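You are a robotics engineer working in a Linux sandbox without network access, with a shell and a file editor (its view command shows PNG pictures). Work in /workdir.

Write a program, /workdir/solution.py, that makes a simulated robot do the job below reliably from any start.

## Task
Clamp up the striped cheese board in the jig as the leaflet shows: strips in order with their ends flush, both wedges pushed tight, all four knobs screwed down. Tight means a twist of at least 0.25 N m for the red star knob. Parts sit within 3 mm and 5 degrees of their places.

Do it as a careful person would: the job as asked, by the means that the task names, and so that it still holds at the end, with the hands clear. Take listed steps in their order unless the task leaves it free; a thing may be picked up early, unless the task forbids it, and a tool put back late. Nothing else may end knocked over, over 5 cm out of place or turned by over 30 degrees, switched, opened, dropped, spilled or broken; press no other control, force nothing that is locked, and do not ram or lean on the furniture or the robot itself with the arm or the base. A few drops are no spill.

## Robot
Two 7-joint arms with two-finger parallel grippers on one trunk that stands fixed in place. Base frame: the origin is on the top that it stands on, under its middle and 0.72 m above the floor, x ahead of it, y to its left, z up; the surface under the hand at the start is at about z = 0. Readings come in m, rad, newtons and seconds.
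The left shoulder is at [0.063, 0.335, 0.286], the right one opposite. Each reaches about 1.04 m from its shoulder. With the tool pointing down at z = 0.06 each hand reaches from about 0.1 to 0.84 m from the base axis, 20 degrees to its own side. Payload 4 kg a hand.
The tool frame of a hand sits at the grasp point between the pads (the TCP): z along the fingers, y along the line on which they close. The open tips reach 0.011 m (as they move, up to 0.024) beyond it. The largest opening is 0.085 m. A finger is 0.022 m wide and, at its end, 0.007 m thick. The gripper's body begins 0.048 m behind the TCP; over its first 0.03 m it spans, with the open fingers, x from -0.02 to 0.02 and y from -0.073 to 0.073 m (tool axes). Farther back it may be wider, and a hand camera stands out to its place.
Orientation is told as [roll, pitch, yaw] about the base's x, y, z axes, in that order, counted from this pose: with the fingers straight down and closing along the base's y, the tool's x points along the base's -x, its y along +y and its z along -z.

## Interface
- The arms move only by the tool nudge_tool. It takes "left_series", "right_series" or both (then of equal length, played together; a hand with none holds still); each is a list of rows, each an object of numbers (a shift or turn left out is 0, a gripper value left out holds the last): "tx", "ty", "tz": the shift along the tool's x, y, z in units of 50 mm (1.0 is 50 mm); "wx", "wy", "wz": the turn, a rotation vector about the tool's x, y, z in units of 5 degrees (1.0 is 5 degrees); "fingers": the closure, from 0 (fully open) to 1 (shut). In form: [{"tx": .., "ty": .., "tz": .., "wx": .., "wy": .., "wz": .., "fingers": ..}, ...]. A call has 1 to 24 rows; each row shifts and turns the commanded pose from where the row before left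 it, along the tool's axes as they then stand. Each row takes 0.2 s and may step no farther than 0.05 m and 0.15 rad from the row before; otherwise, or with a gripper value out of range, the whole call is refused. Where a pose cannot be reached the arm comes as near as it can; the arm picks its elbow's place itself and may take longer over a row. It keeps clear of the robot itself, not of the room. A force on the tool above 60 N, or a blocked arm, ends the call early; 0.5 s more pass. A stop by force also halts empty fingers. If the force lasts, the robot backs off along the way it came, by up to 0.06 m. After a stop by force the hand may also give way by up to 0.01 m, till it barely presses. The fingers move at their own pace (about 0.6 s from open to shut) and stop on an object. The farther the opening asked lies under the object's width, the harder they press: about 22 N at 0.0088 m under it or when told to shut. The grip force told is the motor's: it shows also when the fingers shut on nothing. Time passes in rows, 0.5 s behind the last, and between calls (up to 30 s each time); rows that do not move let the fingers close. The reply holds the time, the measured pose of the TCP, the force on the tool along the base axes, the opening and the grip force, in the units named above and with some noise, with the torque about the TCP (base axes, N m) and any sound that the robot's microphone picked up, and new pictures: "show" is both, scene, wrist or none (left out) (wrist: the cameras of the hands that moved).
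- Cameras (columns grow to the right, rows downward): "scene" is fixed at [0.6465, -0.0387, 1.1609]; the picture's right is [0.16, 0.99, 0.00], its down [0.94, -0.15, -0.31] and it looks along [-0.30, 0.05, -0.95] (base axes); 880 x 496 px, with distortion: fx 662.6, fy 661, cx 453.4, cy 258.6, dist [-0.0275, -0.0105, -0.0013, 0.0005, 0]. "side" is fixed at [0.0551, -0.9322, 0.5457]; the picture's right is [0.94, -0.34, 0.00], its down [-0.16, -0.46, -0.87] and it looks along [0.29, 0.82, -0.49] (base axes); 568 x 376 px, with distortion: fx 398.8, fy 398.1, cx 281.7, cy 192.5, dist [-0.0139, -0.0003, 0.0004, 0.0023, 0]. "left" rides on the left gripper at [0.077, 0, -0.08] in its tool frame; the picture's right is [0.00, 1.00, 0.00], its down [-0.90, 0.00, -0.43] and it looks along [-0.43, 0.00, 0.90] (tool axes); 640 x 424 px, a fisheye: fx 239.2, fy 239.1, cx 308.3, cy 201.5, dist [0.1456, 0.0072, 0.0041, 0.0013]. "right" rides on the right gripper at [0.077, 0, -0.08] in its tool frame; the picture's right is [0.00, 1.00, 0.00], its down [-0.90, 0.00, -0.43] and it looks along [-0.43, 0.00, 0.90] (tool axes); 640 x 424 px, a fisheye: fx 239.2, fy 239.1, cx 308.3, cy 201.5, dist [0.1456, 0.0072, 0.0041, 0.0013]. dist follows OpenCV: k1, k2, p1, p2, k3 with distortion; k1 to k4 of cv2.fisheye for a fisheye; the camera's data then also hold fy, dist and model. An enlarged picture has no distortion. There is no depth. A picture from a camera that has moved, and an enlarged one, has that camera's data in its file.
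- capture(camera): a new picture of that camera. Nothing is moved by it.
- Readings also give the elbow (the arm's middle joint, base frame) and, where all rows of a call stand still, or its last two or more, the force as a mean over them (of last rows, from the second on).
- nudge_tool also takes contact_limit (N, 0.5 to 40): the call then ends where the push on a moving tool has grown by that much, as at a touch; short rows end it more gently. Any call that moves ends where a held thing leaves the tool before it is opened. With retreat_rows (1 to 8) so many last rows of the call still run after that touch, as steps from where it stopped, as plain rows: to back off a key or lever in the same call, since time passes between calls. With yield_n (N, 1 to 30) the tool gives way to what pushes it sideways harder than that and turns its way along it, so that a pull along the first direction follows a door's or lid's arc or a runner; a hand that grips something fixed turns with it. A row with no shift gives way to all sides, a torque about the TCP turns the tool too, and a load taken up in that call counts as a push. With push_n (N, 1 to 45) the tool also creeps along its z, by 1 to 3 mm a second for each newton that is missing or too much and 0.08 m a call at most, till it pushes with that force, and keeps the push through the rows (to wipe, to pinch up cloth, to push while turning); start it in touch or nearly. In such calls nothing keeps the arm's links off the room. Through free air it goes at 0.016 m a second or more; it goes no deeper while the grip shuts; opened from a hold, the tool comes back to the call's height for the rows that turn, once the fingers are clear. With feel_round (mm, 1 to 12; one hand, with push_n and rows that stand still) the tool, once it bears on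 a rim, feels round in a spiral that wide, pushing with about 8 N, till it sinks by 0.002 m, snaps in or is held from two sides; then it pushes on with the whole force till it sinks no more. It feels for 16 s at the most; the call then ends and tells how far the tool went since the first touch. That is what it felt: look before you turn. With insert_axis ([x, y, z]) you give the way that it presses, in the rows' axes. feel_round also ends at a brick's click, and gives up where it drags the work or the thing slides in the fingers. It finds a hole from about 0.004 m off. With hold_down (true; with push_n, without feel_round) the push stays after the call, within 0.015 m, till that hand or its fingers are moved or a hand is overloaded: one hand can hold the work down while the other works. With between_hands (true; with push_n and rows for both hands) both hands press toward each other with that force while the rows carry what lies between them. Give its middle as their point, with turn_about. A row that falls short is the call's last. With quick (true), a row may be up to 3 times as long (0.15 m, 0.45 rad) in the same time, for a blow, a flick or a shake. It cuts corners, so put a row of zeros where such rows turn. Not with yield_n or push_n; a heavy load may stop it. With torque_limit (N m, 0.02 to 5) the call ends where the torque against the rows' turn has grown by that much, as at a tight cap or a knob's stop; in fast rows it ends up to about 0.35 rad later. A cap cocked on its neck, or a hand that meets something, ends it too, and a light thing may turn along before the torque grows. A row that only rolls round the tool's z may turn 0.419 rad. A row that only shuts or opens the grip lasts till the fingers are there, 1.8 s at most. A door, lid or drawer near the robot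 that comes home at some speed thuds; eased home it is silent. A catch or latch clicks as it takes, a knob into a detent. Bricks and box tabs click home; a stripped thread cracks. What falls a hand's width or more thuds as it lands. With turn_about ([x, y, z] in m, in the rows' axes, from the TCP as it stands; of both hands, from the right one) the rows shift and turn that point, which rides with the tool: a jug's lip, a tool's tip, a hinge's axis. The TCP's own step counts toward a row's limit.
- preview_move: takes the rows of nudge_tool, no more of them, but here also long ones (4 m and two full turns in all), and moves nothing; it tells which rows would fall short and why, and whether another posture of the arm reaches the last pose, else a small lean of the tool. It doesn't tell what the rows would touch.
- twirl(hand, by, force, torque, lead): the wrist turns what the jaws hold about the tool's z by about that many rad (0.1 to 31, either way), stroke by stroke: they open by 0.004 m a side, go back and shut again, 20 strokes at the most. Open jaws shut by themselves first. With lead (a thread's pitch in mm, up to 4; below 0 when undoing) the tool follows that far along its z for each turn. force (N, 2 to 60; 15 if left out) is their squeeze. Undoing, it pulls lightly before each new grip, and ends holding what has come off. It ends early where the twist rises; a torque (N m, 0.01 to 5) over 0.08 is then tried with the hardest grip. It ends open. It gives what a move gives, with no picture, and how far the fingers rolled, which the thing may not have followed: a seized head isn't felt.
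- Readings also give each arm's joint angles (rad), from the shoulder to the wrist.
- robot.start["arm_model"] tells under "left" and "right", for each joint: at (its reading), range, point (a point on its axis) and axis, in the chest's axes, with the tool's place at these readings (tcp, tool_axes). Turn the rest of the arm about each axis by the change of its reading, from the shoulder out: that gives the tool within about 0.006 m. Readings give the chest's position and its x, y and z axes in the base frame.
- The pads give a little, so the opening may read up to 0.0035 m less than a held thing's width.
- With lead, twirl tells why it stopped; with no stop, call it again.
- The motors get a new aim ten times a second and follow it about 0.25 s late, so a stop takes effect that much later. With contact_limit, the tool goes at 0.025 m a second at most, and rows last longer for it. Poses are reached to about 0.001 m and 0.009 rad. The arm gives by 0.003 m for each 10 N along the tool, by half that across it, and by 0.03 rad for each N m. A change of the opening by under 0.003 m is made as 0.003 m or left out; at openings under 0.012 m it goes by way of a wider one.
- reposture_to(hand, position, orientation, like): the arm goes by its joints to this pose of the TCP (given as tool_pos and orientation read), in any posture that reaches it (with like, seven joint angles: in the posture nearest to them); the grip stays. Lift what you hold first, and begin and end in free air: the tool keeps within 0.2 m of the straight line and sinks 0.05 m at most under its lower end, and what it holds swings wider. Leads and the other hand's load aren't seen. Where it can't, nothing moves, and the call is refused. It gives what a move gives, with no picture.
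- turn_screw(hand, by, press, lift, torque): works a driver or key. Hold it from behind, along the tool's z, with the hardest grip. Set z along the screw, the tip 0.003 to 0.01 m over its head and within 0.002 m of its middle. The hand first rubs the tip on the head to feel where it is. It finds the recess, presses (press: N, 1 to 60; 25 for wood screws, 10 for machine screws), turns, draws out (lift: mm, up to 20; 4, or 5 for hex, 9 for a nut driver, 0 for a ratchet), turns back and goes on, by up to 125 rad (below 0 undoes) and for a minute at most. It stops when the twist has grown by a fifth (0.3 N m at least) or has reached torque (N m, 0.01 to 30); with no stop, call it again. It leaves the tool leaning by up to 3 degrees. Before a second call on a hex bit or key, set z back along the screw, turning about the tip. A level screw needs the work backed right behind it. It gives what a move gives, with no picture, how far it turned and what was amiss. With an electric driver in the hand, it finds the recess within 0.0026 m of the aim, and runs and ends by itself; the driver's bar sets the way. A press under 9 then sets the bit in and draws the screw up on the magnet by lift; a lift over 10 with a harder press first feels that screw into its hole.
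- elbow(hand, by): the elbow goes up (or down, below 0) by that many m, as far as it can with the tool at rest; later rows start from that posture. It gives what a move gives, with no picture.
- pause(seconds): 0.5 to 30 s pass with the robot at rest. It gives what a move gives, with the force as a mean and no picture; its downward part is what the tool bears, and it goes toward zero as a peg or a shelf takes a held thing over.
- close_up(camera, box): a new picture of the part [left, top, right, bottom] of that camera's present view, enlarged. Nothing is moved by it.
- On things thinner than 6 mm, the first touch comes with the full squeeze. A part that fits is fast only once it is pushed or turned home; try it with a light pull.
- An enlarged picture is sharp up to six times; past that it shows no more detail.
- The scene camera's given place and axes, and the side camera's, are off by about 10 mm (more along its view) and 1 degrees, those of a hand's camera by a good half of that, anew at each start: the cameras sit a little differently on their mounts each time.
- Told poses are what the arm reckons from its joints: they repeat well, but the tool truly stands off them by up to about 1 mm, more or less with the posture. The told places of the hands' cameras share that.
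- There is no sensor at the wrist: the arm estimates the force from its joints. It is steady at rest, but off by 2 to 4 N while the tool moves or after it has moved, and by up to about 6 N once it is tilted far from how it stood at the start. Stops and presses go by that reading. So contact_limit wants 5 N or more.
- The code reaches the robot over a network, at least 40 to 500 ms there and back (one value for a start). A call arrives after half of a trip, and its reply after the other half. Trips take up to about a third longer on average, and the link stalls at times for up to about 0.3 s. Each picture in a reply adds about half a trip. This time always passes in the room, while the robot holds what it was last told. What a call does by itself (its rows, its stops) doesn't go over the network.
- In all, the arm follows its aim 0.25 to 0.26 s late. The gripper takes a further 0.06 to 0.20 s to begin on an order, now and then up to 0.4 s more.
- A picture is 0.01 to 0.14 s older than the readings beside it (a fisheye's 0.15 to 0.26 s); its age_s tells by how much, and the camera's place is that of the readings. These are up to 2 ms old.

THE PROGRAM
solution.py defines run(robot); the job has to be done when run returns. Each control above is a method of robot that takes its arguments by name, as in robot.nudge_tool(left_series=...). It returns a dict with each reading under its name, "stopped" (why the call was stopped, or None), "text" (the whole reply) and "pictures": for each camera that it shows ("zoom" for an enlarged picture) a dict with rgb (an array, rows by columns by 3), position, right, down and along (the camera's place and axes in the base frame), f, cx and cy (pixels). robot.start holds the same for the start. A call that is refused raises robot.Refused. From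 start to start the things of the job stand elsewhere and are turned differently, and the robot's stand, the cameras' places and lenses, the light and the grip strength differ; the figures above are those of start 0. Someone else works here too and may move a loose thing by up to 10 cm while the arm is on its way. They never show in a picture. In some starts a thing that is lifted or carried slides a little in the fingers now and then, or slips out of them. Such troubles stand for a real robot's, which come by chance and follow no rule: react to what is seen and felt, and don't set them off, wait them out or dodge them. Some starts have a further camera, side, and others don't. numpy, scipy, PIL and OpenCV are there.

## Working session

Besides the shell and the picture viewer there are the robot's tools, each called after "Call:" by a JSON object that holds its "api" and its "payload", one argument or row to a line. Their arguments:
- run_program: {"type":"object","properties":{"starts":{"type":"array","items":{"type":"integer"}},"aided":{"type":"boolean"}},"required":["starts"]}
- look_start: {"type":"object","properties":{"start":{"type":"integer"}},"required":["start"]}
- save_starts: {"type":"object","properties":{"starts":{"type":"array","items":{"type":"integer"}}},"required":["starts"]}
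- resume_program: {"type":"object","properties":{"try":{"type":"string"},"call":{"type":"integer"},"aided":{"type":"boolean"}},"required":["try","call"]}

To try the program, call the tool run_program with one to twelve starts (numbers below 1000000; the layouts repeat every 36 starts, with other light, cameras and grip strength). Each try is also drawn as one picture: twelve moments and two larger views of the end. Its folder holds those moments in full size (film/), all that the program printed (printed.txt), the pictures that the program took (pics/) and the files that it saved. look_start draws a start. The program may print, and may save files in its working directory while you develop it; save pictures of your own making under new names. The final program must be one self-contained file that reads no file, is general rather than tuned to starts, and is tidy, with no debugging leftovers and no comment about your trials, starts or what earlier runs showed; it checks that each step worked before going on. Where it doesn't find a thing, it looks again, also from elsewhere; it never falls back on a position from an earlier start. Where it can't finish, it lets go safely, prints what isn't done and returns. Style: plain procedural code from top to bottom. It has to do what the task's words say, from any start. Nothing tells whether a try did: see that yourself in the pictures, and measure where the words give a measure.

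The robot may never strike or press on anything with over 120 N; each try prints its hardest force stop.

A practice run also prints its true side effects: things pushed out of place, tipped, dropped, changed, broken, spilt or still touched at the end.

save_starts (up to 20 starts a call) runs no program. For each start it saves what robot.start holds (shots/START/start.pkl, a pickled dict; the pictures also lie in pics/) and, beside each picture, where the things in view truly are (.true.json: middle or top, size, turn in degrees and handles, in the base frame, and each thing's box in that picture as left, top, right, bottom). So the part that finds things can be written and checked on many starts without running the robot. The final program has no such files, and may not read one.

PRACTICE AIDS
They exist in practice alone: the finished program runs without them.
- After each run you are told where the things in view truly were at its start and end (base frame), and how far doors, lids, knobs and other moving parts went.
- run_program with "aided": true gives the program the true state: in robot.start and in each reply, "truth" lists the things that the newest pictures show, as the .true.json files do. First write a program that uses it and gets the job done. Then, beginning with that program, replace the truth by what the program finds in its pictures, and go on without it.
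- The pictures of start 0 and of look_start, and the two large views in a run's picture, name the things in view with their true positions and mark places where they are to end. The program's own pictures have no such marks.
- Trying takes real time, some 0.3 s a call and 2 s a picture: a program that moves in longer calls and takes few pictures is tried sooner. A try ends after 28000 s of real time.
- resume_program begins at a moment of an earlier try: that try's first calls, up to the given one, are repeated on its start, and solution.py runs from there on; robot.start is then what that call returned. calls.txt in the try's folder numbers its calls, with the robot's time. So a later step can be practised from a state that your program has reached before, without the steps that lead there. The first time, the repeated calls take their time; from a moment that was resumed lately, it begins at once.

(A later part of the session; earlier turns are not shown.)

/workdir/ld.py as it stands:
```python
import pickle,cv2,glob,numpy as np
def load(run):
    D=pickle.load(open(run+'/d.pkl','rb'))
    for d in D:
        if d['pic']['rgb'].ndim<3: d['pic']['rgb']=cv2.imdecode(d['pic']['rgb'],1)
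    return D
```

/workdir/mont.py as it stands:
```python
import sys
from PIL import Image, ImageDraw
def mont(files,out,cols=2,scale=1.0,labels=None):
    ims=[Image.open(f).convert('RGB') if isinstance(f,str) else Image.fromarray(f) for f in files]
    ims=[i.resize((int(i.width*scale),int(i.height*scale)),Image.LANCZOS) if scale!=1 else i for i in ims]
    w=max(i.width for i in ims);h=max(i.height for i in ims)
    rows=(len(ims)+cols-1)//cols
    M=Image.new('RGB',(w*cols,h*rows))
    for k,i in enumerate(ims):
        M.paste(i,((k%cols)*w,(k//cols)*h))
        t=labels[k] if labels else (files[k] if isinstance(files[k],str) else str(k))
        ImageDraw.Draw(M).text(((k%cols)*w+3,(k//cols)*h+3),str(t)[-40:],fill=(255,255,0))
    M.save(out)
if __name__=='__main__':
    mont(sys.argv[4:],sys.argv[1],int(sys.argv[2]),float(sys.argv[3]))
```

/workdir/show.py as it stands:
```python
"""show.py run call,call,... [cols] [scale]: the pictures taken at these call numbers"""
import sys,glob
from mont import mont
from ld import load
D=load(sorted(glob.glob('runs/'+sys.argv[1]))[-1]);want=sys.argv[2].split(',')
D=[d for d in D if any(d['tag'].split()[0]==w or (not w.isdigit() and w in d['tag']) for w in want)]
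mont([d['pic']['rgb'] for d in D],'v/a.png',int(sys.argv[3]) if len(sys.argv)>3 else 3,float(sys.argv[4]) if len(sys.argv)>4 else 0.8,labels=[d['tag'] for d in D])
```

Call:
{"api": "run_program", "payload": {
  "starts": [60,61,62,63,64,65,66,67,68,69,70,71]
}}

```text
start 60: the program ran to its end; ended at 1564 s after 830 calls; force stops 0; side effects: none; picture: runs/039_start60/film.png
truly, at the start (base frame, m): walnut strip middle [0.326, 0.35, 0.016], turned -87.0 degrees; maple strip middle [0.346, -0.163, 0.016], turned 107.0 degrees; padauk strip middle [0.239, 0.302, 0.014], turned -98.0 degrees; maple strip middle [0.267, -0.499, 0.01], turned 84.0 degrees; walnut strip middle [0.317, 0.461, 0.016], turned 95.0 degrees; cherry strip middle [0.307, -0.237, 0.016], turned 97.0 degrees; walnut strip middle [0.314, 0.205, 0.016], turned -88.0 degrees; maple strip middle [0.322, 0.399, 0.016], turned -96.0 degrees; padauk strip middle [0.277, -0.346, 0.016], turned -92.0 degrees; maple strip middle [0.321, 0.257, 0.016], turned -92.0 degrees; walnut strip middle [0.34, -0.292, 0.016], turned -85.0 degrees; pressure bar middle [0.468, -0.403, 0.009], turned 3.0 degrees; yellow wedge middle [0.454, -0.237, 0.016], turned -61.0 degrees; clamping caul middle [0.482, 0.043, 0.012], turned -90.0 degrees; yellow wedge middle [0.246, -0.42, 0.016], turned -101.0 degrees; clamping caul middle [0.569, -0.357, 0.012], turned -90.0 degrees
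truly, at the end (base frame, m): walnut strip middle [0.348, 0.125, 0.028], turned -90.0 degrees; maple strip middle [0.348, -0.02, 0.028], turned 90.0 degrees; padauk strip middle [0.348, 0.096, 0.028], turned -90.0 degrees; maple strip middle [0.348, 0.008, 0.028], turned 90.0 degrees; walnut strip middle [0.348, -0.035, 0.028], turned 90.0 degrees; cherry strip middle [0.348, 0.045, 0.028], turned 90.0 degrees; walnut strip middle [0.348, 0.067, 0.028], turned -90.0 degrees; maple strip middle [0.348, 0.11, 0.028], turned -90.0 degrees; padauk strip middle [0.348, -0.006, 0.028], turned -90.0 degrees; maple strip middle [0.348, 0.082, 0.028], turned -90.0 degrees; walnut strip middle [0.348, 0.023, 0.028], turned -90.0 degrees; pressure bar middle [0.348, -0.051, 0.027], turned 90.0 degrees; yellow wedge middle [0.322, -0.068, 0.034], turned -85.0 degrees; clamping caul middle [0.281, 0.019, 0.049], turned -90.0 degrees; yellow wedge middle [0.374, -0.068, 0.034], turned 85.0 degrees; clamping caul middle [0.413, 0.02, 0.049], turned 90.0 degrees
The board is clamped up.
time 1564 real 1933 1 surveys

start 61: the program ran to its end; ended at 1628 s after 841 calls; force stops 0; side effects: none; picture: runs/039_start61/film.png
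truly, at the start (base frame, m): walnut strip middle [0.331, 0.348, 0.016], turned -88.0 degrees; maple strip middle [0.324, -0.162, 0.016], turned -88.0 degrees; padauk strip middle [0.336, 0.31, 0.016], turned -89.0 degrees; maple strip middle [0.316, -0.372, 0.016], turned -93.0 degrees; walnut strip middle [0.333, 0.444, 0.016], turned -89.0 degrees; cherry strip middle [0.345, -0.267, 0.016], turned 72.0 degrees; walnut strip middle [0.586, 0.331, 0.01], turned 117.0 degrees; maple strip middle [0.345, 0.407, 0.016], turned -86.0 degrees; padauk strip middle [0.346, -0.337, 0.016], turned -92.0 degrees; maple strip middle [0.305, 0.237, 0.016], turned 119.0 degrees; walnut strip middle [0.344, -0.512, 0.01], turned -113.0 degrees; pressure bar middle [0.349, -0.421, 0.015], turned -89.0 degrees; yellow wedge middle [0.496, -0.166, 0.016], turned -51.0 degrees; clamping caul middle [0.488, 0.109, 0.012], turned 87.0 degrees; yellow wedge middle [0.506, -0.325, 0.016], turned -6.0 degrees; clamping caul middle [0.596, -0.448, 0.012], turned 80.0 degrees
truly, at the end (base frame, m): walnut strip middle [0.348, 0.067, 0.028], turned -90.0 degrees; maple strip middle [0.348, 0.11, 0.028], turned 90.0 degrees; padauk strip middle [0.348, -0.006, 0.028], turned -90.0 degrees; maple strip middle [0.348, 0.082, 0.028], turned -90.0 degrees; walnut strip middle [0.348, -0.035, 0.028], turned -90.0 degrees; cherry strip middle [0.347, 0.045, 0.028], turned 90.0 degrees; walnut strip middle [0.348, 0.023, 0.028], turned 90.0 degrees; maple strip middle [0.348, 0.008, 0.028], turned -90.0 degrees; padauk strip middle [0.348, 0.096, 0.028], turned -90.0 degrees; maple strip middle [0.348, -0.02, 0.028], turned -90.0 degrees; walnut strip middle [0.348, 0.125, 0.028], turned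 -90.0 degrees; pressure bar middle [0.349, -0.051, 0.027], turned -90.0 degrees; yellow wedge middle [0.322, -0.068, 0.034], turned -85.0 degrees; clamping caul middle [0.488, 0.109, 0.012], turned 87.0 degrees; yellow wedge middle [0.236, -0.162, 0.025], turned 45.0 degrees; clamping caul middle [0.596, -0.448, 0.012], turned 80.0 degrees
Stopped: the next step does not succeed
Not done: wedge 2, caul 1, caul 2, knob 1, knob 2, knob 3, knob 4
time 1628 real 2078 11 surveys

start 62: the program ran to its end; ended at 2092 s after 1097 calls; force stops 0; side effects: none; picture: runs/039_start62/film.png
truly, at the start (base frame, m): walnut strip middle [0.34, 0.394, 0.016], turned 68.0 degrees; maple strip middle [0.343, -0.166, 0.016], turned -92.0 degrees; padauk strip middle [0.26, 0.325, 0.015], turned 83.0 degrees; maple strip middle [0.322, -0.328, 0.016], turned -95.0 degrees; walnut strip middle [0.382, 0.493, 0.007], turned -83.0 degrees; cherry strip middle [0.301, -0.25, 0.016], turned -76.0 degrees; walnut strip middle [0.272, 0.207, 0.015], turned -100.0 degrees; maple strip middle [0.632, 0.372, 0.01], turned -68.0 degrees; padauk strip middle [0.443, -0.415, 0.01], turned -177.0 degrees; maple strip middle [0.281, 0.276, 0.016], turned -95.0 degrees; walnut strip middle [0.625, -0.347, 0.01], turned 161.0 degrees; pressure bar middle [0.233, -0.44, 0.009], turned 175.0 degrees; yellow wedge middle [0.484, -0.376, 0.016], turned -177.0 degrees; clamping caul middle [0.51, 0.015, 0.012], turned -92.0 degrees; yellow wedge middle [0.479, -0.195, 0.016], turned 162.0 degrees; clamping caul middle [0.555, -0.363, 0.012], turned -87.0 degrees
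truly, at the end (base frame, m): walnut strip middle [0.348, 0.125, 0.028], turned 90.0 degrees; maple strip middle [0.348, 0.008, 0.028], turned -90.0 degrees; padauk strip middle [0.348, -0.006, 0.028], turned 90.0 degrees; maple strip middle [0.348, 0.082, 0.028], turned -90.0 degrees; walnut strip middle [0.348, 0.023, 0.028], turned -90.0 degrees; cherry strip middle [0.348, 0.045, 0.028], turned 90.0 degrees; walnut strip middle [0.348, -0.035, 0.028], turned -90.0 degrees; maple strip middle [0.348, 0.11, 0.028], turned -90.0 degrees; padauk strip middle [0.348, 0.096, 0.028], turned -90.0 degrees; maple strip middle [0.348, -0.02, 0.028], turned -90.0 degrees; walnut strip middle [0.348, 0.067, 0.028], turned -90.0 degrees; pressure bar middle [0.347, -0.051, 0.027], turned -90.0 degrees; yellow wedge middle [0.322, -0.068, 0.034], turned -85.0 degrees; clamping caul middle [0.283, 0.019, 0.049], turned 90.0 degrees; yellow wedge middle [0.374, -0.068, 0.034], turned 85.0 degrees; clamping caul middle [0.415, 0.02, 0.049], turned 90.0 degrees
The board is clamped up.
time 2092 real 2601 6 surveys

start 63: the program ran to its end; ended at 2052 s after 1115 calls; force stops 0; side effects: none; picture: runs/039_start63/film.png
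truly, at the start (base frame, m): walnut strip middle [0.353, 0.245, 0.016], turned 87.0 degrees; maple strip middle [0.344, -0.159, 0.016], turned -89.0 degrees; padauk strip middle [0.323, 0.299, 0.016], turned -78.0 degrees; maple strip middle [0.268, -0.393, 0.015], turned -108.0 degrees; walnut strip middle [0.221, 0.443, 0.013], turned -80.0 degrees; cherry strip middle [0.422, -0.228, 0.014], turned -86.0 degrees; walnut strip middle [0.513, 0.368, 0.01], turned 3.0 degrees; maple strip middle [0.323, 0.369, 0.016], turned -104.0 degrees; padauk strip middle [0.336, -0.332, 0.016], turned -91.0 degrees; maple strip middle [0.314, 0.196, 0.014], turned 80.0 degrees; walnut strip middle [0.222, -0.275, 0.013], turned -105.0 degrees; pressure bar middle [0.341, -0.479, 0.009], turned -99.0 degrees; yellow wedge middle [0.553, -0.263, 0.016], turned -140.0 degrees; clamping caul middle [0.494, -0.015, 0.012], turned -94.0 degrees; yellow wedge middle [0.618, -0.26, 0.016], turned 175.0 degrees; clamping caul middle [0.551, -0.418, 0.012], turned 44.0 degrees
truly, at the end (base frame, m): walnut strip middle [0.348, 0.125, 0.028], turned 90.0 degrees; maple strip middle [0.348, 0.082, 0.028], turned -90.0 degrees; padauk strip middle [0.348, 0.096, 0.028], turned -90.0 degrees; maple strip middle [0.348, 0.008, 0.028], turned -90.0 degrees; walnut strip middle [0.348, -0.035, 0.028], turned -90.0 degrees; cherry strip middle [0.348, 0.045, 0.028], turned -90.0 degrees; walnut strip middle [0.348, 0.067, 0.028], turned 90.0 degrees; maple strip middle [0.348, 0.11, 0.028], turned -90.0 degrees; padauk strip middle [0.347, -0.006, 0.028], turned 90.0 degrees; maple strip middle [0.348, -0.02, 0.028], turned 90.0 degrees; walnut strip middle [0.348, 0.023, 0.028],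 turned -90.0 degrees; pressure bar middle [0.347, -0.051, 0.027], turned -90.0 degrees; yellow wedge middle [0.322, -0.068, 0.034], turned -85.0 degrees; clamping caul middle [0.283, 0.02, 0.049], turned -90.0 degrees; yellow wedge middle [0.375, -0.069, 0.034], turned 85.0 degrees; clamping caul middle [0.414, 0.02, 0.049], turned -90.0 degrees
The board is clamped up.
time 2052 real 2556 6 surveys

start 64: the program ran to its end; ended at 1898 s after 928 calls; force stops 0; side effects: none; picture: runs/039_start64/film.png
truly, at the start (base frame, m): walnut strip middle [0.31, 0.439, 0.016], turned 89.0 degrees; maple strip middle [0.368, -0.165, 0.016], turned 83.0 degrees; padauk strip middle [0.331, 0.331, 0.016], turned -87.0 degrees; maple strip middle [0.339, -0.509, 0.01], turned 80.0 degrees; walnut strip middle [0.278, 0.49, 0.007], turned -89.0 degrees; cherry strip middle [0.347, -0.227, 0.016], turned -93.0 degrees; walnut strip middle [0.326, 0.213, 0.016], turned -97.0 degrees; maple strip middle [0.344, 0.4, 0.016], turned -89.0 degrees; padauk strip middle [0.351, -0.33, 0.016], turned -96.0 degrees; maple strip middle [0.32, 0.265, 0.016], turned -95.0 degrees; walnut strip middle [0.336, -0.279, 0.016], turned -92.0 degrees; pressure bar middle [0.411, -0.386, 0.014], turned -85.0 degrees; yellow wedge middle [0.653, -0.297, 0.016], turned 0.0 degrees; clamping caul middle [0.487, 0.085, 0.012], turned -82.0 degrees; yellow wedge middle [0.212, -0.368, 0.016], turned 24.0 degrees; clamping caul middle [0.534, -0.31, 0.012], turned -89.0 degrees
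truly, at the end (base frame, m): walnut strip middle [0.348, 0.023, 0.028], turned 90.0 degrees; maple strip middle [0.348, -0.02, 0.028], turned 90.0 degrees; padauk strip middle [0.348, 0.096, 0.028], turned -90.0 degrees; maple strip middle [0.348, 0.082, 0.028], turned 90.0 degrees; walnut strip middle [0.348, -0.035, 0.028], turned -90.0 degrees; cherry strip middle [0.348, 0.045, 0.028], turned -90.0 degrees; walnut strip middle [0.348, 0.125, 0.028], turned -90.0 degrees; maple strip middle [0.348, 0.008, 0.028], turned -90.0 degrees; padauk strip middle [0.348, -0.006, 0.028], turned -90.0 degrees; maple strip middle [0.348, 0.11, 0.028], turned -90.0 degrees; walnut strip middle [0.348, 0.067, 0.028], turned -90.0 degrees; pressure bar middle [0.348, -0.051, 0.027], turned -90.0 degrees; yellow wedge middle [0.321, -0.068, 0.034], turned -85.0 degrees; clamping caul middle [0.283, 0.019, 0.049], turned -90.0 degrees; yellow wedge middle [0.375, -0.068, 0.034], turned 84.0 degrees; clamping caul middle [0.415, 0.02, 0.049], turned 90.0 degrees
The board is clamped up.
time 1898 real 2436 2 surveys

start 65: the program ran to its end; ended at 1565 s after 916 calls; force stops 0; side effects: none; picture: runs/039_start65/film.png
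truly, at the start (base frame, m): walnut strip middle [0.332, 0.856, 0.016], turned -91.0 degrees; maple strip middle [0.252, 0.34, 0.014], turned -103.0 degrees; padauk strip middle [0.335, 0.818, 0.016], turned -91.0 degrees; maple strip middle [0.155, 0.16, 0.01], turned -111.0 degrees; walnut strip middle [0.316, 0.96, 0.016], turned -78.0 degrees; cherry strip middle [0.34, 0.266, 0.016], turned -86.0 degrees; walnut strip middle [0.32, 0.702, 0.016], turned -89.0 degrees; maple strip middle [0.253, 0.907, 0.014], turned -94.0 degrees; padauk strip middle [0.34, 0.15, 0.016], turned -81.0 degrees; maple strip middle [0.324, 0.759, 0.016], turned -84.0 degrees; walnut strip middle [0.338, 0.205, 0.016], turned -92.0 degrees; pressure bar middle [0.298, -0.007, 0.009], turned -110.0 degrees; yellow wedge middle [0.407, -0.037, 0.016], turned 10.0 degrees; clamping caul middle [0.484, 0.52, 0.012], turned -88.0 degrees; yellow wedge middle [0.632, 0.239, 0.016], turned -74.0 degrees; clamping caul middle [0.571, 0.096, 0.012], turned -141.0 degrees
truly, at the end (base frame, m): walnut strip middle [0.347, 0.567, 0.028], turned 90.0 degrees; maple strip middle [0.346, 0.48, 0.028], turned -90.0 degrees; padauk strip middle [0.346, 0.494, 0.028], turned 90.0 degrees; maple strip middle [0.348, 0.508, 0.028], turned -90.0 degrees; walnut strip middle [0.346, 0.465, 0.028], turned 90.0 degrees; cherry strip middle [0.347, 0.545, 0.028], turned -90.0 degrees; walnut strip middle [0.347, 0.523, 0.028], turned 90.0 degrees; maple strip middle [0.347, 0.582, 0.028], turned -90.0 degrees; padauk strip middle [0.347, 0.596, 0.028], turned 90.0 degrees; maple strip middle [0.347, 0.61, 0.028], turned 90.0 degrees; walnut strip middle [0.348, 0.625, 0.028], turned -90.0 degrees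; pressure bar middle [0.348, 0.449, 0.027], turned -90.0 degrees; yellow wedge middle [0.322, 0.432, 0.034], turned -85.0 degrees; clamping caul middle [0.413, 0.52, 0.049], turned 90.0 degrees; yellow wedge middle [0.374, 0.432, 0.034], turned 85.0 degrees; clamping caul middle [0.282, 0.521, 0.049], turned 90.0 degrees
The board is clamped up.
time 1565 real 1940 2 surveys

start 66: the program ran to its end; ended at 1793 s after 869 calls; force stops 0; side effects: none; picture: runs/039_start66/film.png
truly, at the start (base frame, m): walnut strip middle [0.233, 0.348, 0.013], turned -81.0 degrees; maple strip middle [0.167, -0.1, 0.01], turned 44.0 degrees; padauk strip middle [0.315, 0.301, 0.016], turned -89.0 degrees; maple strip middle [0.235, -0.372, 0.013], turned -93.0 degrees; walnut strip middle [0.449, 0.364, 0.01], turned 1.0 degrees; cherry strip middle [0.327, -0.21, 0.016], turned -87.0 degrees; walnut strip middle [0.247, 0.207, 0.014], turned -74.0 degrees; maple strip middle [0.391, 0.487, 0.01], turned 85.0 degrees; padauk strip middle [0.435, -0.334, 0.013], turned -87.0 degrees; maple strip middle [0.327, 0.268, 0.016], turned -90.0 degrees; walnut strip middle [0.34, -0.255, 0.016], turned -89.0 degrees; pressure bar middle [0.259, -0.458, 0.014], turned -85.0 degrees; yellow wedge middle [0.493, -0.237, 0.016], turned -122.0 degrees; clamping caul middle [0.482, 0.047, 0.012], turned -89.0 degrees; yellow wedge middle [0.282, -0.525, 0.016], turned 86.0 degrees; clamping caul middle [0.591, -0.359, 0.012], turned 78.0 degrees
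truly, at the end (base frame, m): walnut strip middle [0.348, -0.035, 0.028], turned -90.0 degrees; maple strip middle [0.348, 0.11, 0.028], turned 90.0 degrees; padauk strip middle [0.348, -0.006, 0.028], turned -90.0 degrees; maple strip middle [0.347, 0.008, 0.028], turned -90.0 degrees; walnut strip middle [0.348, 0.125, 0.028], turned 90.0 degrees; cherry strip middle [0.348, 0.045, 0.028], turned -90.0 degrees; walnut strip middle [0.348, 0.067, 0.028], turned 90.0 degrees; maple strip middle [0.348, 0.082, 0.028], turned 90.0 degrees; padauk strip middle [0.348, 0.096, 0.028], turned -90.0 degrees; maple strip middle [0.348, -0.02, 0.028], turned -90.0 degrees; walnut strip middle [0.348, 0.023, 0.028], turned -90.0 degrees; pressure bar middle [0.349, -0.051, 0.027], turned -90.0 degrees; yellow wedge middle [0.322, -0.068, 0.034], turned -85.0 degrees; clamping caul middle [0.282, 0.02, 0.049], turned -90.0 degrees; yellow wedge middle [0.374, -0.068, 0.034], turned 85.0 degrees; clamping caul middle [0.414, 0.02, 0.049], turned -90.0 degrees
The board is clamped up.
time 1792 real 2059 1 surveys

start 67: the program ran to its end; ended at 1890 s after 897 calls; force stops 0; side effects: none; picture: runs/039_start67/film.png
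truly, at the start (base frame, m): walnut strip middle [0.338, 0.394, 0.016], turned -89.0 degrees; maple strip middle [0.34, -0.107, 0.016], turned -91.0 degrees; padauk strip middle [0.348, 0.35, 0.016], turned -87.0 degrees; maple strip middle [0.449, -0.349, 0.01], turned -172.0 degrees; walnut strip middle [0.339, 0.518, 0.013], turned 116.0 degrees; cherry strip middle [0.316, -0.175, 0.016], turned -88.0 degrees; walnut strip middle [0.3, 0.259, 0.015], turned -111.0 degrees; maple strip middle [0.336, 0.44, 0.016], turned -92.0 degrees; padauk strip middle [0.665, -0.235, 0.01], turned 39.0 degrees; maple strip middle [0.288, 0.315, 0.016], turned -89.0 degrees; walnut strip middle [0.279, -0.279, 0.016], turned 124.0 degrees; pressure bar middle [0.328, -0.378, 0.015], turned -90.0 degrees; yellow wedge middle [0.471, -0.169, 0.016], turned -175.0 degrees; clamping caul middle [0.476, 0.061, 0.012], turned 89.0 degrees; yellow wedge middle [0.195, -0.383, 0.016], turned -114.0 degrees; clamping caul middle [0.536, -0.302, 0.012], turned -82.0 degrees
truly, at the end (base frame, m): walnut strip middle [0.348, 0.175, 0.028], turned -90.0 degrees; maple strip middle [0.347, 0.03, 0.028], turned -90.0 degrees; padauk strip middle [0.348, 0.044, 0.028], turned -90.0 degrees; maple strip middle [0.348, 0.132, 0.028], turned -90.0 degrees; walnut strip middle [0.348, 0.117, 0.028], turned 90.0 degrees; cherry strip middle [0.348, 0.095, 0.028], turned -90.0 degrees; walnut strip middle [0.348, 0.073, 0.028], turned -90.0 degrees; maple strip middle [0.348, 0.16, 0.028], turned -90.0 degrees; padauk strip middle [0.348, 0.146, 0.028], turned 90.0 degrees; maple strip middle [0.348, 0.058, 0.028], turned -90.0 degrees; walnut strip middle [0.347, 0.015, 0.028], turned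 -90.0 degrees; pressure bar middle [0.349, -0.001, 0.027], turned -90.0 degrees; yellow wedge middle [0.322, -0.018, 0.034], turned -85.0 degrees; clamping caul middle [0.282, 0.071, 0.049], turned -90.0 degrees; yellow wedge middle [0.374, -0.018, 0.034], turned 85.0 degrees; clamping caul middle [0.414, 0.07, 0.049], turned 90.0 degrees
The board is clamped up.
time 1890 real 2240 1 surveys

start 68: the program ran to its end; ended at 1569 s after 827 calls; force stops 0; side effects: none; picture: runs/039_start68/film.png
truly, at the start (base frame, m): walnut strip middle [0.336, 0.352, 0.016], turned -85.0 degrees; maple strip middle [0.464, -0.307, 0.01], turned 5.0 degrees; padauk strip middle [0.328, 0.301, 0.016], turned -94.0 degrees; maple strip middle [0.252, -0.395, 0.014], turned -83.0 degrees; walnut strip middle [0.342, 0.465, 0.016], turned -96.0 degrees; cherry strip middle [0.343, -0.215, 0.016], turned -100.0 degrees; walnut strip middle [0.255, 0.209, 0.014], turned -88.0 degrees; maple strip middle [0.333, 0.399, 0.016], turned -89.0 degrees; padauk strip middle [0.316, -0.336, 0.016], turned -93.0 degrees; maple strip middle [0.342, 0.257, 0.016], turned -87.0 degrees; walnut strip middle [0.325, -0.275, 0.016], turned -93.0 degrees; pressure bar middle [0.393, -0.47, 0.009], turned -87.0 degrees; yellow wedge middle [0.597, -0.339, 0.016], turned 20.0 degrees; clamping caul middle [0.493, 0.02, 0.012], turned -87.0 degrees; yellow wedge middle [0.605, -0.255, 0.016], turned -15.0 degrees; clamping caul middle [0.527, -0.361, 0.012], turned -93.0 degrees
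truly, at the end (base frame, m): walnut strip middle [0.348, 0.023, 0.028], turned -90.0 degrees; maple strip middle [0.348, 0.008, 0.028], turned 90.0 degrees; padauk strip middle [0.348, 0.096, 0.028], turned -90.0 degrees; maple strip middle [0.348, -0.02, 0.028], turned -90.0 degrees; walnut strip middle [0.348, 0.067, 0.028], turned -90.0 degrees; cherry strip middle [0.347, 0.045, 0.028], turned -90.0 degrees; walnut strip middle [0.348, -0.035, 0.028], turned 90.0 degrees; maple strip middle [0.348, 0.11, 0.028], turned -90.0 degrees; padauk strip middle [0.347, -0.006, 0.028], turned -90.0 degrees; maple strip middle [0.348, 0.082, 0.028], turned -90.0 degrees; walnut strip middle [0.348, 0.125, 0.028], turned -90.0 degrees; pressure bar middle [0.348, -0.051, 0.027], turned -90.0 degrees; yellow wedge middle [0.322, -0.068, 0.034], turned -84.0 degrees; clamping caul middle [0.281, 0.02, 0.049], turned -90.0 degrees; yellow wedge middle [0.374, -0.068, 0.034], turned 85.0 degrees; clamping caul middle [0.414, 0.021, 0.049], turned 90.0 degrees
The board is clamped up.
time 1569 real 1963 1 surveys

start 69: the program ran to its end; ended at 1742 s after 876 calls; force stops 0; side effects: none; picture: runs/039_start69/film.png
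truly, at the start (base frame, m): walnut strip middle [0.52, 0.526, 0.01], turned -89.0 degrees; maple strip middle [0.14, -0.062, 0.01], turned 102.0 degrees; padauk strip middle [0.223, 0.301, 0.013], turned -91.0 degrees; maple strip middle [0.298, -0.351, 0.015], turned 66.0 degrees; walnut strip middle [0.333, 0.494, 0.016], turned -89.0 degrees; cherry strip middle [0.331, -0.162, 0.016], turned -92.0 degrees; walnut strip middle [0.274, 0.254, 0.015], turned -90.0 degrees; maple strip middle [0.49, 0.444, 0.01], turned -98.0 degrees; padauk strip middle [0.347, -0.279, 0.016], turned -93.0 degrees; maple strip middle [0.171, 0.409, 0.01], turned 86.0 degrees; walnut strip middle [0.337, -0.219, 0.016], turned -97.0 degrees; pressure bar middle [0.371, -0.454, 0.009], turned -105.0 degrees; yellow wedge middle [0.645, -0.23, 0.016], turned 65.0 degrees; clamping caul middle [0.48, 0.052, 0.012], turned -93.0 degrees; yellow wedge middle [0.469, -0.367, 0.016], turned -93.0 degrees; clamping caul middle [0.531, -0.286, 0.012], turned -89.0 degrees
truly, at the end (base frame, m): walnut strip middle [0.348, 0.117, 0.028], turned -90.0 degrees; maple strip middle [0.348, 0.16, 0.028], turned 90.0 degrees; padauk strip middle [0.348, 0.044, 0.028], turned -90.0 degrees; maple strip middle [0.348, 0.03, 0.028], turned 90.0 degrees; walnut strip middle [0.348, 0.073, 0.028], turned -90.0 degrees; cherry strip middle [0.348, 0.095, 0.028], turned -90.0 degrees; walnut strip middle [0.348, 0.015, 0.028], turned -90.0 degrees; maple strip middle [0.348, 0.132, 0.028], turned -90.0 degrees; padauk strip middle [0.348, 0.146, 0.028], turned -90.0 degrees; maple strip middle [0.348, 0.058, 0.028], turned 90.0 degrees; walnut strip middle [0.348, 0.175, 0.028], turned -90.0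 degrees; pressure bar middle [0.349, -0.001, 0.027], turned -90.0 degrees; yellow wedge middle [0.323, -0.018, 0.034], turned -85.0 degrees; clamping caul middle [0.282, 0.07, 0.049], turned 90.0 degrees; yellow wedge middle [0.375, -0.019, 0.034], turned 84.0 degrees; clamping caul middle [0.414, 0.07, 0.049], turned 90.0 degrees
The board is clamped up.
time 1742 real 2119 1 surveys

start 70: the program ran to its end; ended at 1632 s after 924 calls; force stops 0; side effects: none; picture: runs/039_start70/film.png
truly, at the start (base frame, m): walnut strip middle [0.151, 0.961, 0.01], turned 106.0 degrees; maple strip middle [0.309, 0.303, 0.016], turned -61.0 degrees; padauk strip middle [0.323, 0.813, 0.016], turned -93.0 degrees; maple strip middle [0.336, 0.148, 0.016], turned -73.0 degrees; walnut strip middle [0.345, 0.955, 0.016], turned -85.0 degrees; cherry strip middle [0.453, 0.107, 0.01], turned 3.0 degrees; walnut strip middle [0.328, 0.707, 0.016], turned -82.0 degrees; maple strip middle [0.345, 0.885, 0.016], turned -95.0 degrees; padauk strip middle [0.161, 0.074, 0.01], turned -102.0 degrees; maple strip middle [0.386, 0.753, 0.016], turned -90.0 degrees; walnut strip middle [0.314, 0.233, 0.016], turned -89.0 degrees; pressure bar middle [0.356, -0.024, 0.009], turned -109.0 degrees; yellow wedge middle [0.647, 0.24, 0.016], turned 137.0 degrees; clamping caul middle [0.5, 0.498, 0.012], turned -83.0 degrees; yellow wedge middle [0.445, 0.235, 0.016], turned 29.0 degrees; clamping caul middle [0.54, 0.145, 0.012], turned -97.0 degrees
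truly, at the end (base frame, m): walnut strip middle [0.348, 0.523, 0.028], turned -90.0 degrees; maple strip middle [0.348, 0.61, 0.028], turned -90.0 degrees; padauk strip middle [0.348, 0.494, 0.028], turned -90.0 degrees; maple strip middle [0.348, 0.48, 0.028], turned -90.0 degrees; walnut strip middle [0.348, 0.465, 0.028], turned 90.0 degrees; cherry strip middle [0.347, 0.545, 0.028], turned 90.0 degrees; walnut strip middle [0.347, 0.567, 0.028], turned 90.0 degrees; maple strip middle [0.347, 0.582, 0.028], turned -90.0 degrees; padauk strip middle [0.347, 0.596, 0.028], turned -90.0 degrees; maple strip middle [0.348, 0.508, 0.028], turned 90.0 degrees; walnut strip middle [0.348, 0.625, 0.028], turned -90.0 degrees; pressure bar middle [0.348, 0.449, 0.027], turned -90.0 degrees; yellow wedge middle [0.374, 0.432, 0.034], turned 85.0 degrees; clamping caul middle [0.402, 0.523, 0.048], turned -79.0 degrees; yellow wedge middle [0.323, 0.432, 0.034], turned -85.0 degrees; clamping caul middle [0.413, 0.52, 0.071], turned 90.0 degrees
Stopped: the next step does not succeed
Not done: caul 1, caul 2, knob 1, knob 2, knob 3, knob 4
time 1632 real 2270 14 surveys

start 71: the program ran to its end; ended at 2120 s after 1067 calls; force stops 0; side effects: none; picture: runs/039_start71/film.png
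truly, at the start (base frame, m): walnut strip middle [0.281, 0.183, 0.01], turned 93.0 degrees; maple strip middle [0.344, -0.144, 0.01], turned -90.0 degrees; padauk strip middle [0.222, 0.355, 0.013], turned 74.0 degrees; maple strip middle [0.343, -0.513, 0.01], turned -120.0 degrees; walnut strip middle [0.583, 0.396, 0.01], turned -175.0 degrees; cherry strip middle [0.251, -0.195, 0.014], turned -92.0 degrees; walnut strip middle [0.326, 0.222, 0.016], turned -93.0 degrees; maple strip middle [0.241, 0.416, 0.014], turned -82.0 degrees; padauk strip middle [0.356, -0.399, 0.016], turned -93.0 degrees; maple strip middle [0.323, 0.285, 0.016], turned -101.0 degrees; walnut strip middle [0.646, -0.293, 0.01], turned -179.0 degrees; pressure bar middle [0.333, -0.43, 0.015], turned -90.0 degrees; yellow wedge middle [0.195, -0.264, 0.016], turned 121.0 degrees; clamping caul middle [0.5, -0.002, 0.012], turned 84.0 degrees; yellow wedge middle [0.563, -0.251, 0.016], turned -153.0 degrees; clamping caul middle [0.498, -0.317, 0.012], turned -86.0 degrees
truly, at the end (base frame, m): walnut strip middle [0.348, -0.035, 0.028], turned 90.0 degrees; maple strip middle [0.348, -0.02, 0.028], turned -90.0 degrees; padauk strip middle [0.348, 0.096, 0.028], turned 90.0 degrees; maple strip middle [0.348, 0.008, 0.028], turned -90.0 degrees; walnut strip middle [0.348, 0.125, 0.028], turned -90.0 degrees; cherry strip middle [0.348, 0.045, 0.028], turned -90.0 degrees; walnut strip middle [0.348, 0.023, 0.028], turned -90.0 degrees; maple strip middle [0.347, 0.082, 0.028], turned -90.0 degrees; padauk strip middle [0.348, -0.006, 0.028], turned -90.0 degrees; maple strip middle [0.348, 0.11, 0.028], turned -90.0 degrees; walnut strip middle [0.348, 0.067, 0.028],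 turned -90.0 degrees; pressure bar middle [0.348, -0.051, 0.027], turned -90.0 degrees; yellow wedge middle [0.374, -0.068, 0.034], turned 85.0 degrees; clamping caul middle [0.414, 0.02, 0.049], turned 90.0 degrees; yellow wedge middle [0.322, -0.068, 0.034], turned -84.0 degrees; clamping caul middle [0.282, 0.02, 0.049], turned 90.0 degrees
The board is clamped up.
time 2120 real 2641 5 surveys
```

```bash
cd /workdir; grep -n "CHECKPOINT 1[23] " runs/039_start61/log.txt | head -3; awk '/CHECKPOINT 13 /{f=1} f' runs/039_start61/log.txt | grep -v "settled\|jig in view\|lies" | sed 's/  */ /g' | cut -c1-220 | head -70
```

```text
216:481 838s == CHECKPOINT 12 real 1011 [0.05 0.2 ]
224:489 851s == CHECKPOINT 12 real 1025 [ 0.05 -0.18]
242:540 949s == CHECKPOINT 13 real 1149 [-0.96 -0.03]
540 949s == CHECKPOINT 13 real 1149 [-0.96 -0.03]
540 949s SURVEY
571 997s stock 6 of 8 min 0.5997411011031661 []
571 997s == CHECKPOINT 13 real 1262 [-0.05 -0.04]
571 997s SURVEY
601 1076s stock 6 of 7 min 0.5749531055416089 []
601 1076s == CHECKPOINT 13 real 1377 [-0.06 -0.02]
601 1076s SURVEY
631 1146s stock 6 of 6 min 0.5619666148308976 []
631 1146s == CHECKPOINT 13 real 1469 [-0.09 -0.03]
631 1146s SURVEY
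661 1208s stock 7 of 9 min 0.308363292348802 []
661 1208s plan right wedge [ 0.457 -0.25 0.025 -0.09 -0.011 0.027] hold [ 0. 0. 0.031 3.142 -0. 0. ] 0.0345 cost 0.85 True
664 1242s look wedge [ -5.5 -0.3 -3. 3071.8 2.9 -26.2] 0 0.51
664 1242s == CHECKPOINT 13 real 1587 [-0.06 -0.31]
664 1242s plan right wedge [ 0.449 -0.25 0.016 2.966 -0. 0.001] hold [ 0. 0. 0.031 0. -0. 0. ] 0.0345 cost 0.60 True
667 1245s look wedge [ -0.2 -0.9 2.3 -33.7 -26.5 -3.3] 0 0.54
670 1250s grip wedge 16.4 for 18.5 30.6 [-0.177 0.158 0.079 4.206 4. 2. ]
674 1256s in hand wedge [ 8.6 0. 0.6 -8.5 -2.2 -0. ] 0.00 [ 7.5 0. 2.6 -10.4 -48.6 0. ] 0.00
674 1256s aside right [ 0.21 -0.079 0.047 0. -0. 0. ]
680 1270s == CHECKPOINT 13 real 1620 [-0.06 -1.25]
680 1270s plan left wedge [ 0.21 -0.079 0.016 -0.002 0. 0. ] hold [ 0. 0. 0.031 0. -0. 0. ] 0.0345 cost 0.65 True
687 1289s look wedge [-1. 1.9 1.9 4.4 11.5 -0.1] 0 0.56
690 1294s grip wedge 16.4 for 18.5 31.1 [ 0.139 0.698 -0.221 -0.285 0. 0. ]
694 1302s in hand wedge [ 5.4 -0. -1.4 -15.1 -1.1 0.3] 0.52 [ 5.9 -0. -2.5 -11.6 -26.9 0.1] 0.53
696 1304s down [ 0.4 -0.4 19.1 0.4 -3.1 0.3] [0.2, -1.8, 0.3]
697 1306s down [ 0.5 -1. 18.4 0.4 -1.1 0.3] [-0.5, 0.6, 1.6]
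698 1307s aside left [ 0.215 -0.079 0.049 -3.126 0.001 -0. ]
704 1318s == CHECKPOINT 13 real 1665 [-0.06 -0.01]
704 1318s SURVEY
734 1372s stock 7 of 7 min 0.31422066287533557 [('wedge', array([ 0.225, -0.075, 0.011, 0.537, 0. , -0.008]))]
734 1372s plan right wedge [ 0.225 -0.075 0.011 0.537 0. -0.008] hold [ 0. 0. 0.016 3.142 -0. 0. ] 0.036000000000000004 cost 11.13 False
737 1406s look wedge [ 2.7 -3.4 8.6 3038.6 -6.2 5. ] 0 0.29
737 1406s == CHECKPOINT 13 real 1782 [-0.04 -0.66]
737 1406s SURVEY
767 1449s stock 7 of 8 min 0.34265198133166586 [('wedge', array([ 0.209, -0.079, 0.011, 3.134, 0. , 0.003]))]
767 1449s plan left wedge [ 0.209 -0.079 0.011 3.134 0. 0.003] hold [ 0. 0. 0.016 3.142 -0. 0. ] 0.048 cost 6.99 False
771 1487s look wedge [ 3. 1.7 18.4 3196.6 -26.8 -0. ] 0 0.52
771 1487s == CHECKPOINT 13 real 1891 [-0.89 -0.08]
771 1487s plan left wedge [ 0.212 -0.077 0.029 6.326 -0.027 0.003] hold [ 0. 0. 0.031 0. -0. 0. ] 0.0345 cost 0.65 True
774 1490s look wedge [ 5.1 0.9 -9. -16.3 -16.6 -1.4] 0 0.51
774 1490s == CHECKPOINT 13 real 1895 [-0.91 -0.08]
774 1490s plan left wedge [ 0.218 -0.076 0.016 6.313 -0. 0.002] hold [ 0. 0. 0.031 0. -0. 0. ] 0.0345 cost 0.65 True
777 1492s look wedge [-1. -0.1 2.4 -6.7 -8.8 -0.3] 0 0.55
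780 1497s grip wedge 16.4 for 18.5 30.7 [-0.128 -0.114 -0.121 3.243 0. -1. ]
782 1499s STOP nudge_tool stopped in row 3 (left hand): the held thing left the tool; the commanded pose is now the measured one []
782 1499s move ended left stopped in row 3 (left hand): the held thing left the tool; the commanded pose is now the measured one [ 0.404 -0.069 0.11 -3.231 0. 0. ] [ 0.242 -0.076 0.125 -5.864 0.002 0.005] [0.635, 0.688, 
782 1499s LOST wedge [ 0.242 -0.076 0.125 -5.864 0.002 0.005]
782 1499s == CHECKPOINT 13 real 1906 [-0.8 -0.08]
782 1499s SURVEY
812 1546s stock 7 of 11 min 0.3255301675759427 [('wedge', array([ 0.22 , -0.077, 0.022, -0.038, 0.037, 0.008]))]
812 1546s plan left wedge [ 0.22 -0.077 0.022 -0.038 0.037 0.008] hold [ 0. 0. 0.016 0. -0. 0. ] 0.048 cost 6.94 False
816 1585s look wedge [ 5.9 1. 0.4 3411.8 -18.8 -5.4] 0 0.46
816 1585s == CHECKPOINT 13 real 2025 [-0.88 -0.02]
816 1585s plan left wedge [ 0.228 -0.077 0.016 3.395 0. 0.003] hold [ 0. 0. 0.031 0. -0. 0. ] 0.0345 cost 1.02 True
820 1593s look wedge [ 0.4 1.6 2.6 -87.3 -8.5 -3.3] 0 0.50
823 1597s grip wedge 16.4 for 18.5 31.5 [ 0.281 -0.51 -0.321 2.225 0. -2. ]
827 1602s in hand wedge [ 8.4 0. 1.4 12.4 -3.8 -0.3] 0.48 [ 7.6 -0. 2.4 -2.4 -53. 0. ] 0.65
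829 1604s down [ 0.3 -0.1 19.8 -2.7 1. 1.9] [1.7, 0.0, -2.4]
830 1606s down [ 0.6 -0.8 18.8 -0.7 1. 1.9] [0.2, -0.4, -1.2]
831 1607s aside left [ 0.234 -0.163 0.045 -3.925 0.053 0. ]
```

```bash
cd /workdir; awk '/CHECKPOINT 14 /{f=1} f' runs/039_start70/log.txt | grep -v "settled\|jig in view\|lies" | sed 's/  */ /g' | cut -c1-220 | head -90
```

```text
490 751s == CHECKPOINT 14 real 957 [0.12 0.03]
490 751s plan left caul [0.5 0.498 0.012 1.687 0. 0.015] hold [ 0.04 -0. 0.022 3.142 -0. 0. ] 0.038 cost 1.12 True
493 754s look caul [ -0.9 -0.4 0.4 -1.6 -8.8 -19.1] 0 0.76
496 758s grip caul 21.8 for 22.0 21.1 [ 0.281 -0.191 -0.934 -0.985 -0. -4. ]
498 761s STOP nudge_tool stopped in row 3 (left hand): the held thing left the tool; the commanded pose is now the measured one []
498 761s move ended left stopped in row 3 (left hand): the held thing left the tool; the commanded pose is now the measured one [ 0.414 0.56 0.123 -1.572 0. 0. ] [ 0.415 0.56 0.123 -1.573 0. 0.001] [-0.476, 0.496, 0.145,
498 761s LOST caul [ 0.415 0.56 0.123 -1.573 0. 0.001]
498 761s == CHECKPOINT 14 real 969 [0.14 0.03]
498 761s SURVEY
528 802s stock 5 of 6 min 0.5004144046315078 []
528 802s plan left caul [0.541 0.145 0.012 1.453 0. 0.007] hold [-0.04 0. 0.022 0. -0. 0. ] 0.038 cost 1.16 True
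531 828s look caul [-1.107 -0.827 0.769 -0.53 3.776 -4.87 ] 0 0.70
534 832s grip caul 21.8 for 22.0 20.4 [-0.027 0.021 -0.536 -0.467 -2. 0. ]
539 842s slid -1.4 1.1166257 1.1166257
539 842s in hand caul [ 1.4 -0. 0.6 2.9 19.8 0.2] 0.53 [ 1.4 0. -0.9 3.4 34.7 0. ] 0.53
540 844s creep [ 0.022 0.425 -0.331 -0.094 -1.791 -2.154]
541 846s onto [-0. 0.1 22.7 -0.9 -1.2 2.2] [-1.5, 1.7, 0.3]
542 863s felt [ -0.7 -1.8 19.2 -11.9 12.8 5.2] [1.0, 7.0, 5.2]
545 866s seen caul [ 65.1 -0.8 70.5 1568.2 -4.6 -0.1] 0.68 0.80
545 866s push left [ 0.066 0.105 0.129 0. -0. 0. ] cost 0.78
550 876s pushed 24.8 of 44.0 [0.2, 1.4, 1.6] True
552 879s push left [ 0.066 -0.105 0.129 3.142 -0. 0. ] cost 1.39
557 890s pushed 8.0 of 44.0 [-0.4, 0.6, 0.5] True
559 892s push left [ 0.066 0.105 0.129 3.142 -0. 0. ] cost 0.46
564 901s pushed 24.8 of 44.0 [-1.6, 1.7, 1.1] True
566 903s push left [ 0.066 -0.105 0.129 3.142 -0. 0. ] cost 0.45
571 912s pushed 21.5 of 44.0 [0.5, 1.9, 0.7] True
573 914s push left [ 0.066 0.105 0.129 3.142 -0. 0. ] cost 0.45
578 923s pushed 25.6 of 44.0 [-0.8, 1.3, 1.7] True
580 926s push left [ 0.066 -0.105 0.129 3.142 -0. 0. ] cost 0.45
585 934s pushed 21.6 of 44.0 [0.1, 1.5, 1.7] True
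587 936s GIVE UP ON caul
587 936s == CHECKPOINT 14 real 1220 [0.03 0.04]
587 936s SURVEY
617 974s stock 4 of 4 min 0.45965284845596094 []
617 974s == CHECKPOINT 14 real 1318 [-0.02 0.04]
617 974s SURVEY
647 1036s stock 4 of 5 min 0.4766355891474976 []
647 1036s == CHECKPOINT 14 real 1420 [-0.05 0.04]
647 1036s SURVEY
677 1104s stock 4 of 5 min 0.5026584932779726 []
677 1104s == CHECKPOINT 14 real 1515 [-0.03 0.04]
677 1104s SURVEY
707 1163s stock 4 of 4 min 0.47470540424184954 []
707 1163s == CHECKPOINT 14 real 1604 [-0.08 0.04]
707 1163s SURVEY
737 1224s stock 4 of 5 min 0.4427152018886959 []
737 1224s == CHECKPOINT 14 real 1695 [-0.02 0.04]
737 1224s SURVEY
767 1289s stock 4 of 5 min 0.5127557314821619 []
767 1289s == CHECKPOINT 14 real 1791 [-0.04 0.04]
767 1289s SURVEY
797 1351s stock 4 of 5 min 0.49885456942555634 []
797 1351s == CHECKPOINT 14 real 1882 [-0.09 0.04]
797 1351s SURVEY
827 1412s stock 4 of 5 min 0.5360963652033495 []
827 1412s == CHECKPOINT 14 real 1966 [-0.08 0.04]
827 1412s SURVEY
857 1472s stock 4 of 4 min 0.5007616952933228 []
857 1472s == CHECKPOINT 14 real 2052 [-0.06 0.04]
857 1472s SURVEY
887 1530s stock 4 of 5 min 0.47140134625430247 []
887 1530s == CHECKPOINT 14 real 2145 [-0.02 0.04]
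887 1530s SURVEY
917 1590s stock 5 of 5 min 0.3019424661853099 []
917 1590s plan left caul [0.083 1.023 0.012 0.019 0. 0.041] hold [-0.04 0. 0.022 0. -0. 0. ] 0.038 cost 1.37 True
920 1625s look caul [ -0.9 3.5 3.3 -11.4 12.6 -43.5] 1.5707963267948966 0.11
```

```bash
cd /workdir; cat t18.py; sed -n '/^481 /,/^540 .*SURVEY/p' runs/039_start61/log.txt | grep -v "settled\|jig in view\|lies" | sed 's/  */ /g' | cut -c1-220; python show.py 039_start61 667,674,687,694,737,777 3 0.7; cp v/a.png v/b.png; python show.py 039_start70 493,539,545 3 0.7
```

```text
"""t18.py run,call ...: top-down mosaic of a survey, hues, found parts"""
from t17 import *
ims=[];lab=[]
for arg in sys.argv[1:]:
    run,b=arg.split(',');job=[j for j in jobs('runs/'+run) if j[2]==int(b)][0];V=setting(job);take_stock(V)
    jig=W.jig['left'];plane=grid([0.05,jig[1]-0.68],[0.8,jig[1]+0.54],0.0015,0.02)
    best=np.zeros(plane.shape[:2]);img=np.zeros(plane.shape[:2]+(3,),np.uint8)
    for v in V:
        s=camera(v)[0]-plane;st=s[...,2]/np.linalg.norm(s,axis=-1)*(sample(v.clear,project(v,plane))>0.99)
        m=st>best;img[m]=sample(v.rgb,project(v,plane))[m];best=np.maximum(best,st)
    hue=np.uint8(fused_hues(V,plane)@PAL)
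    for p in W.parts:
        c=(placed(p.pose,np.c_[rectangle(-.5,.5,-.5,.5)*p.size[:2],np.zeros(4)])-plane[0,0])[:,1::-1]/0.0015
        cv2.polylines(hue,[np.int32(c)],True,(0,0,0),1);cv2.putText(hue,p.kind[:3],tuple(np.int32(c[0])),0,0.4,(255,0,255),1)
    ims+=[img,hue];lab+=[arg,'']
mont(ims,'v/a.png',2,1.0,labels=lab)
481 838s seen bar [ 0.1 -70.8 27.2 -0.5 -0. 0.2] 0.72 0.97
481 838s == CHECKPOINT 12 real 1011 [0.05 0.2 ]
481 838s plan right wedge [ 0.505 -0.328 0.016 1.462 0. 0.001] hold [ 0. 0. 0.031 0. -0. 0. ] 0.0345 cost 0.89 True
484 842s look wedge [ 0.056 0.33 1.499 0.21 0.037 -0.773] 0 0.82
487 846s grip wedge 18.5 for 18.5 30.3 [-0.071 0.095 -0.721 -3.038 -4. 4. ]
489 851s STOP nudge_tool stopped in row 13 (right hand): the held thing left the tool; the commanded pose is now the measured one []
489 851s move ended right stopped in row 13 (right hand): the held thing left the tool; the commanded pose is now the measured one [ 0.294 -0.072 0.11 0.088 0. 0. ] [ 0.43 -0.235 0.121 3.227 0.002 0.005] [0.117, 0.442, -
489 851s LOST wedge [ 0.43 -0.235 0.121 3.227 0.002 0.005]
489 851s == CHECKPOINT 12 real 1025 [ 0.05 -0.18]
489 851s SURVEY
519 895s stock 7 of 8 min 0.5323666074634668 []
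519 895s plan left wedge [ 0.497 -0.167 0.016 0.694 0. -0.004] hold [ 0. 0. 0.031 0. -0. 0. ] 0.0345 cost 1.06 True
522 923s look wedge [ -0.6 1.7 0.6 -15. -0.6 2.9] 0 0.81
525 928s grip wedge 18.5 for 18.5 30.5 [-0.047 0.257 -0.421 -0.744 0. 0. ]
529 934s in hand wedge [ 0.284 0. -0.058 -2.499 -2.358 0.15 ] 0.69 [ 0.292 0. -0.079 -2.897 -2.682 0.144] 0.69
531 937s down [-0.039 -0.364 -0.38 1.384 -0.359 -2.856] [2.0, -1.4, 2.0]
533 941s drive 0.6 [-0.9, -1.3, 0.2]
534 942s drive -0.7 [1.0, -0.4, -0.1]
535 943s drive 0.6 [1.2, 0.5, 0.3]
536 944s drive -0.5 [0.1, -0.6, -0.2]
540 949s == CHECKPOINT 13 real 1149 [-0.96 -0.03]
540 949s SURVEY
```

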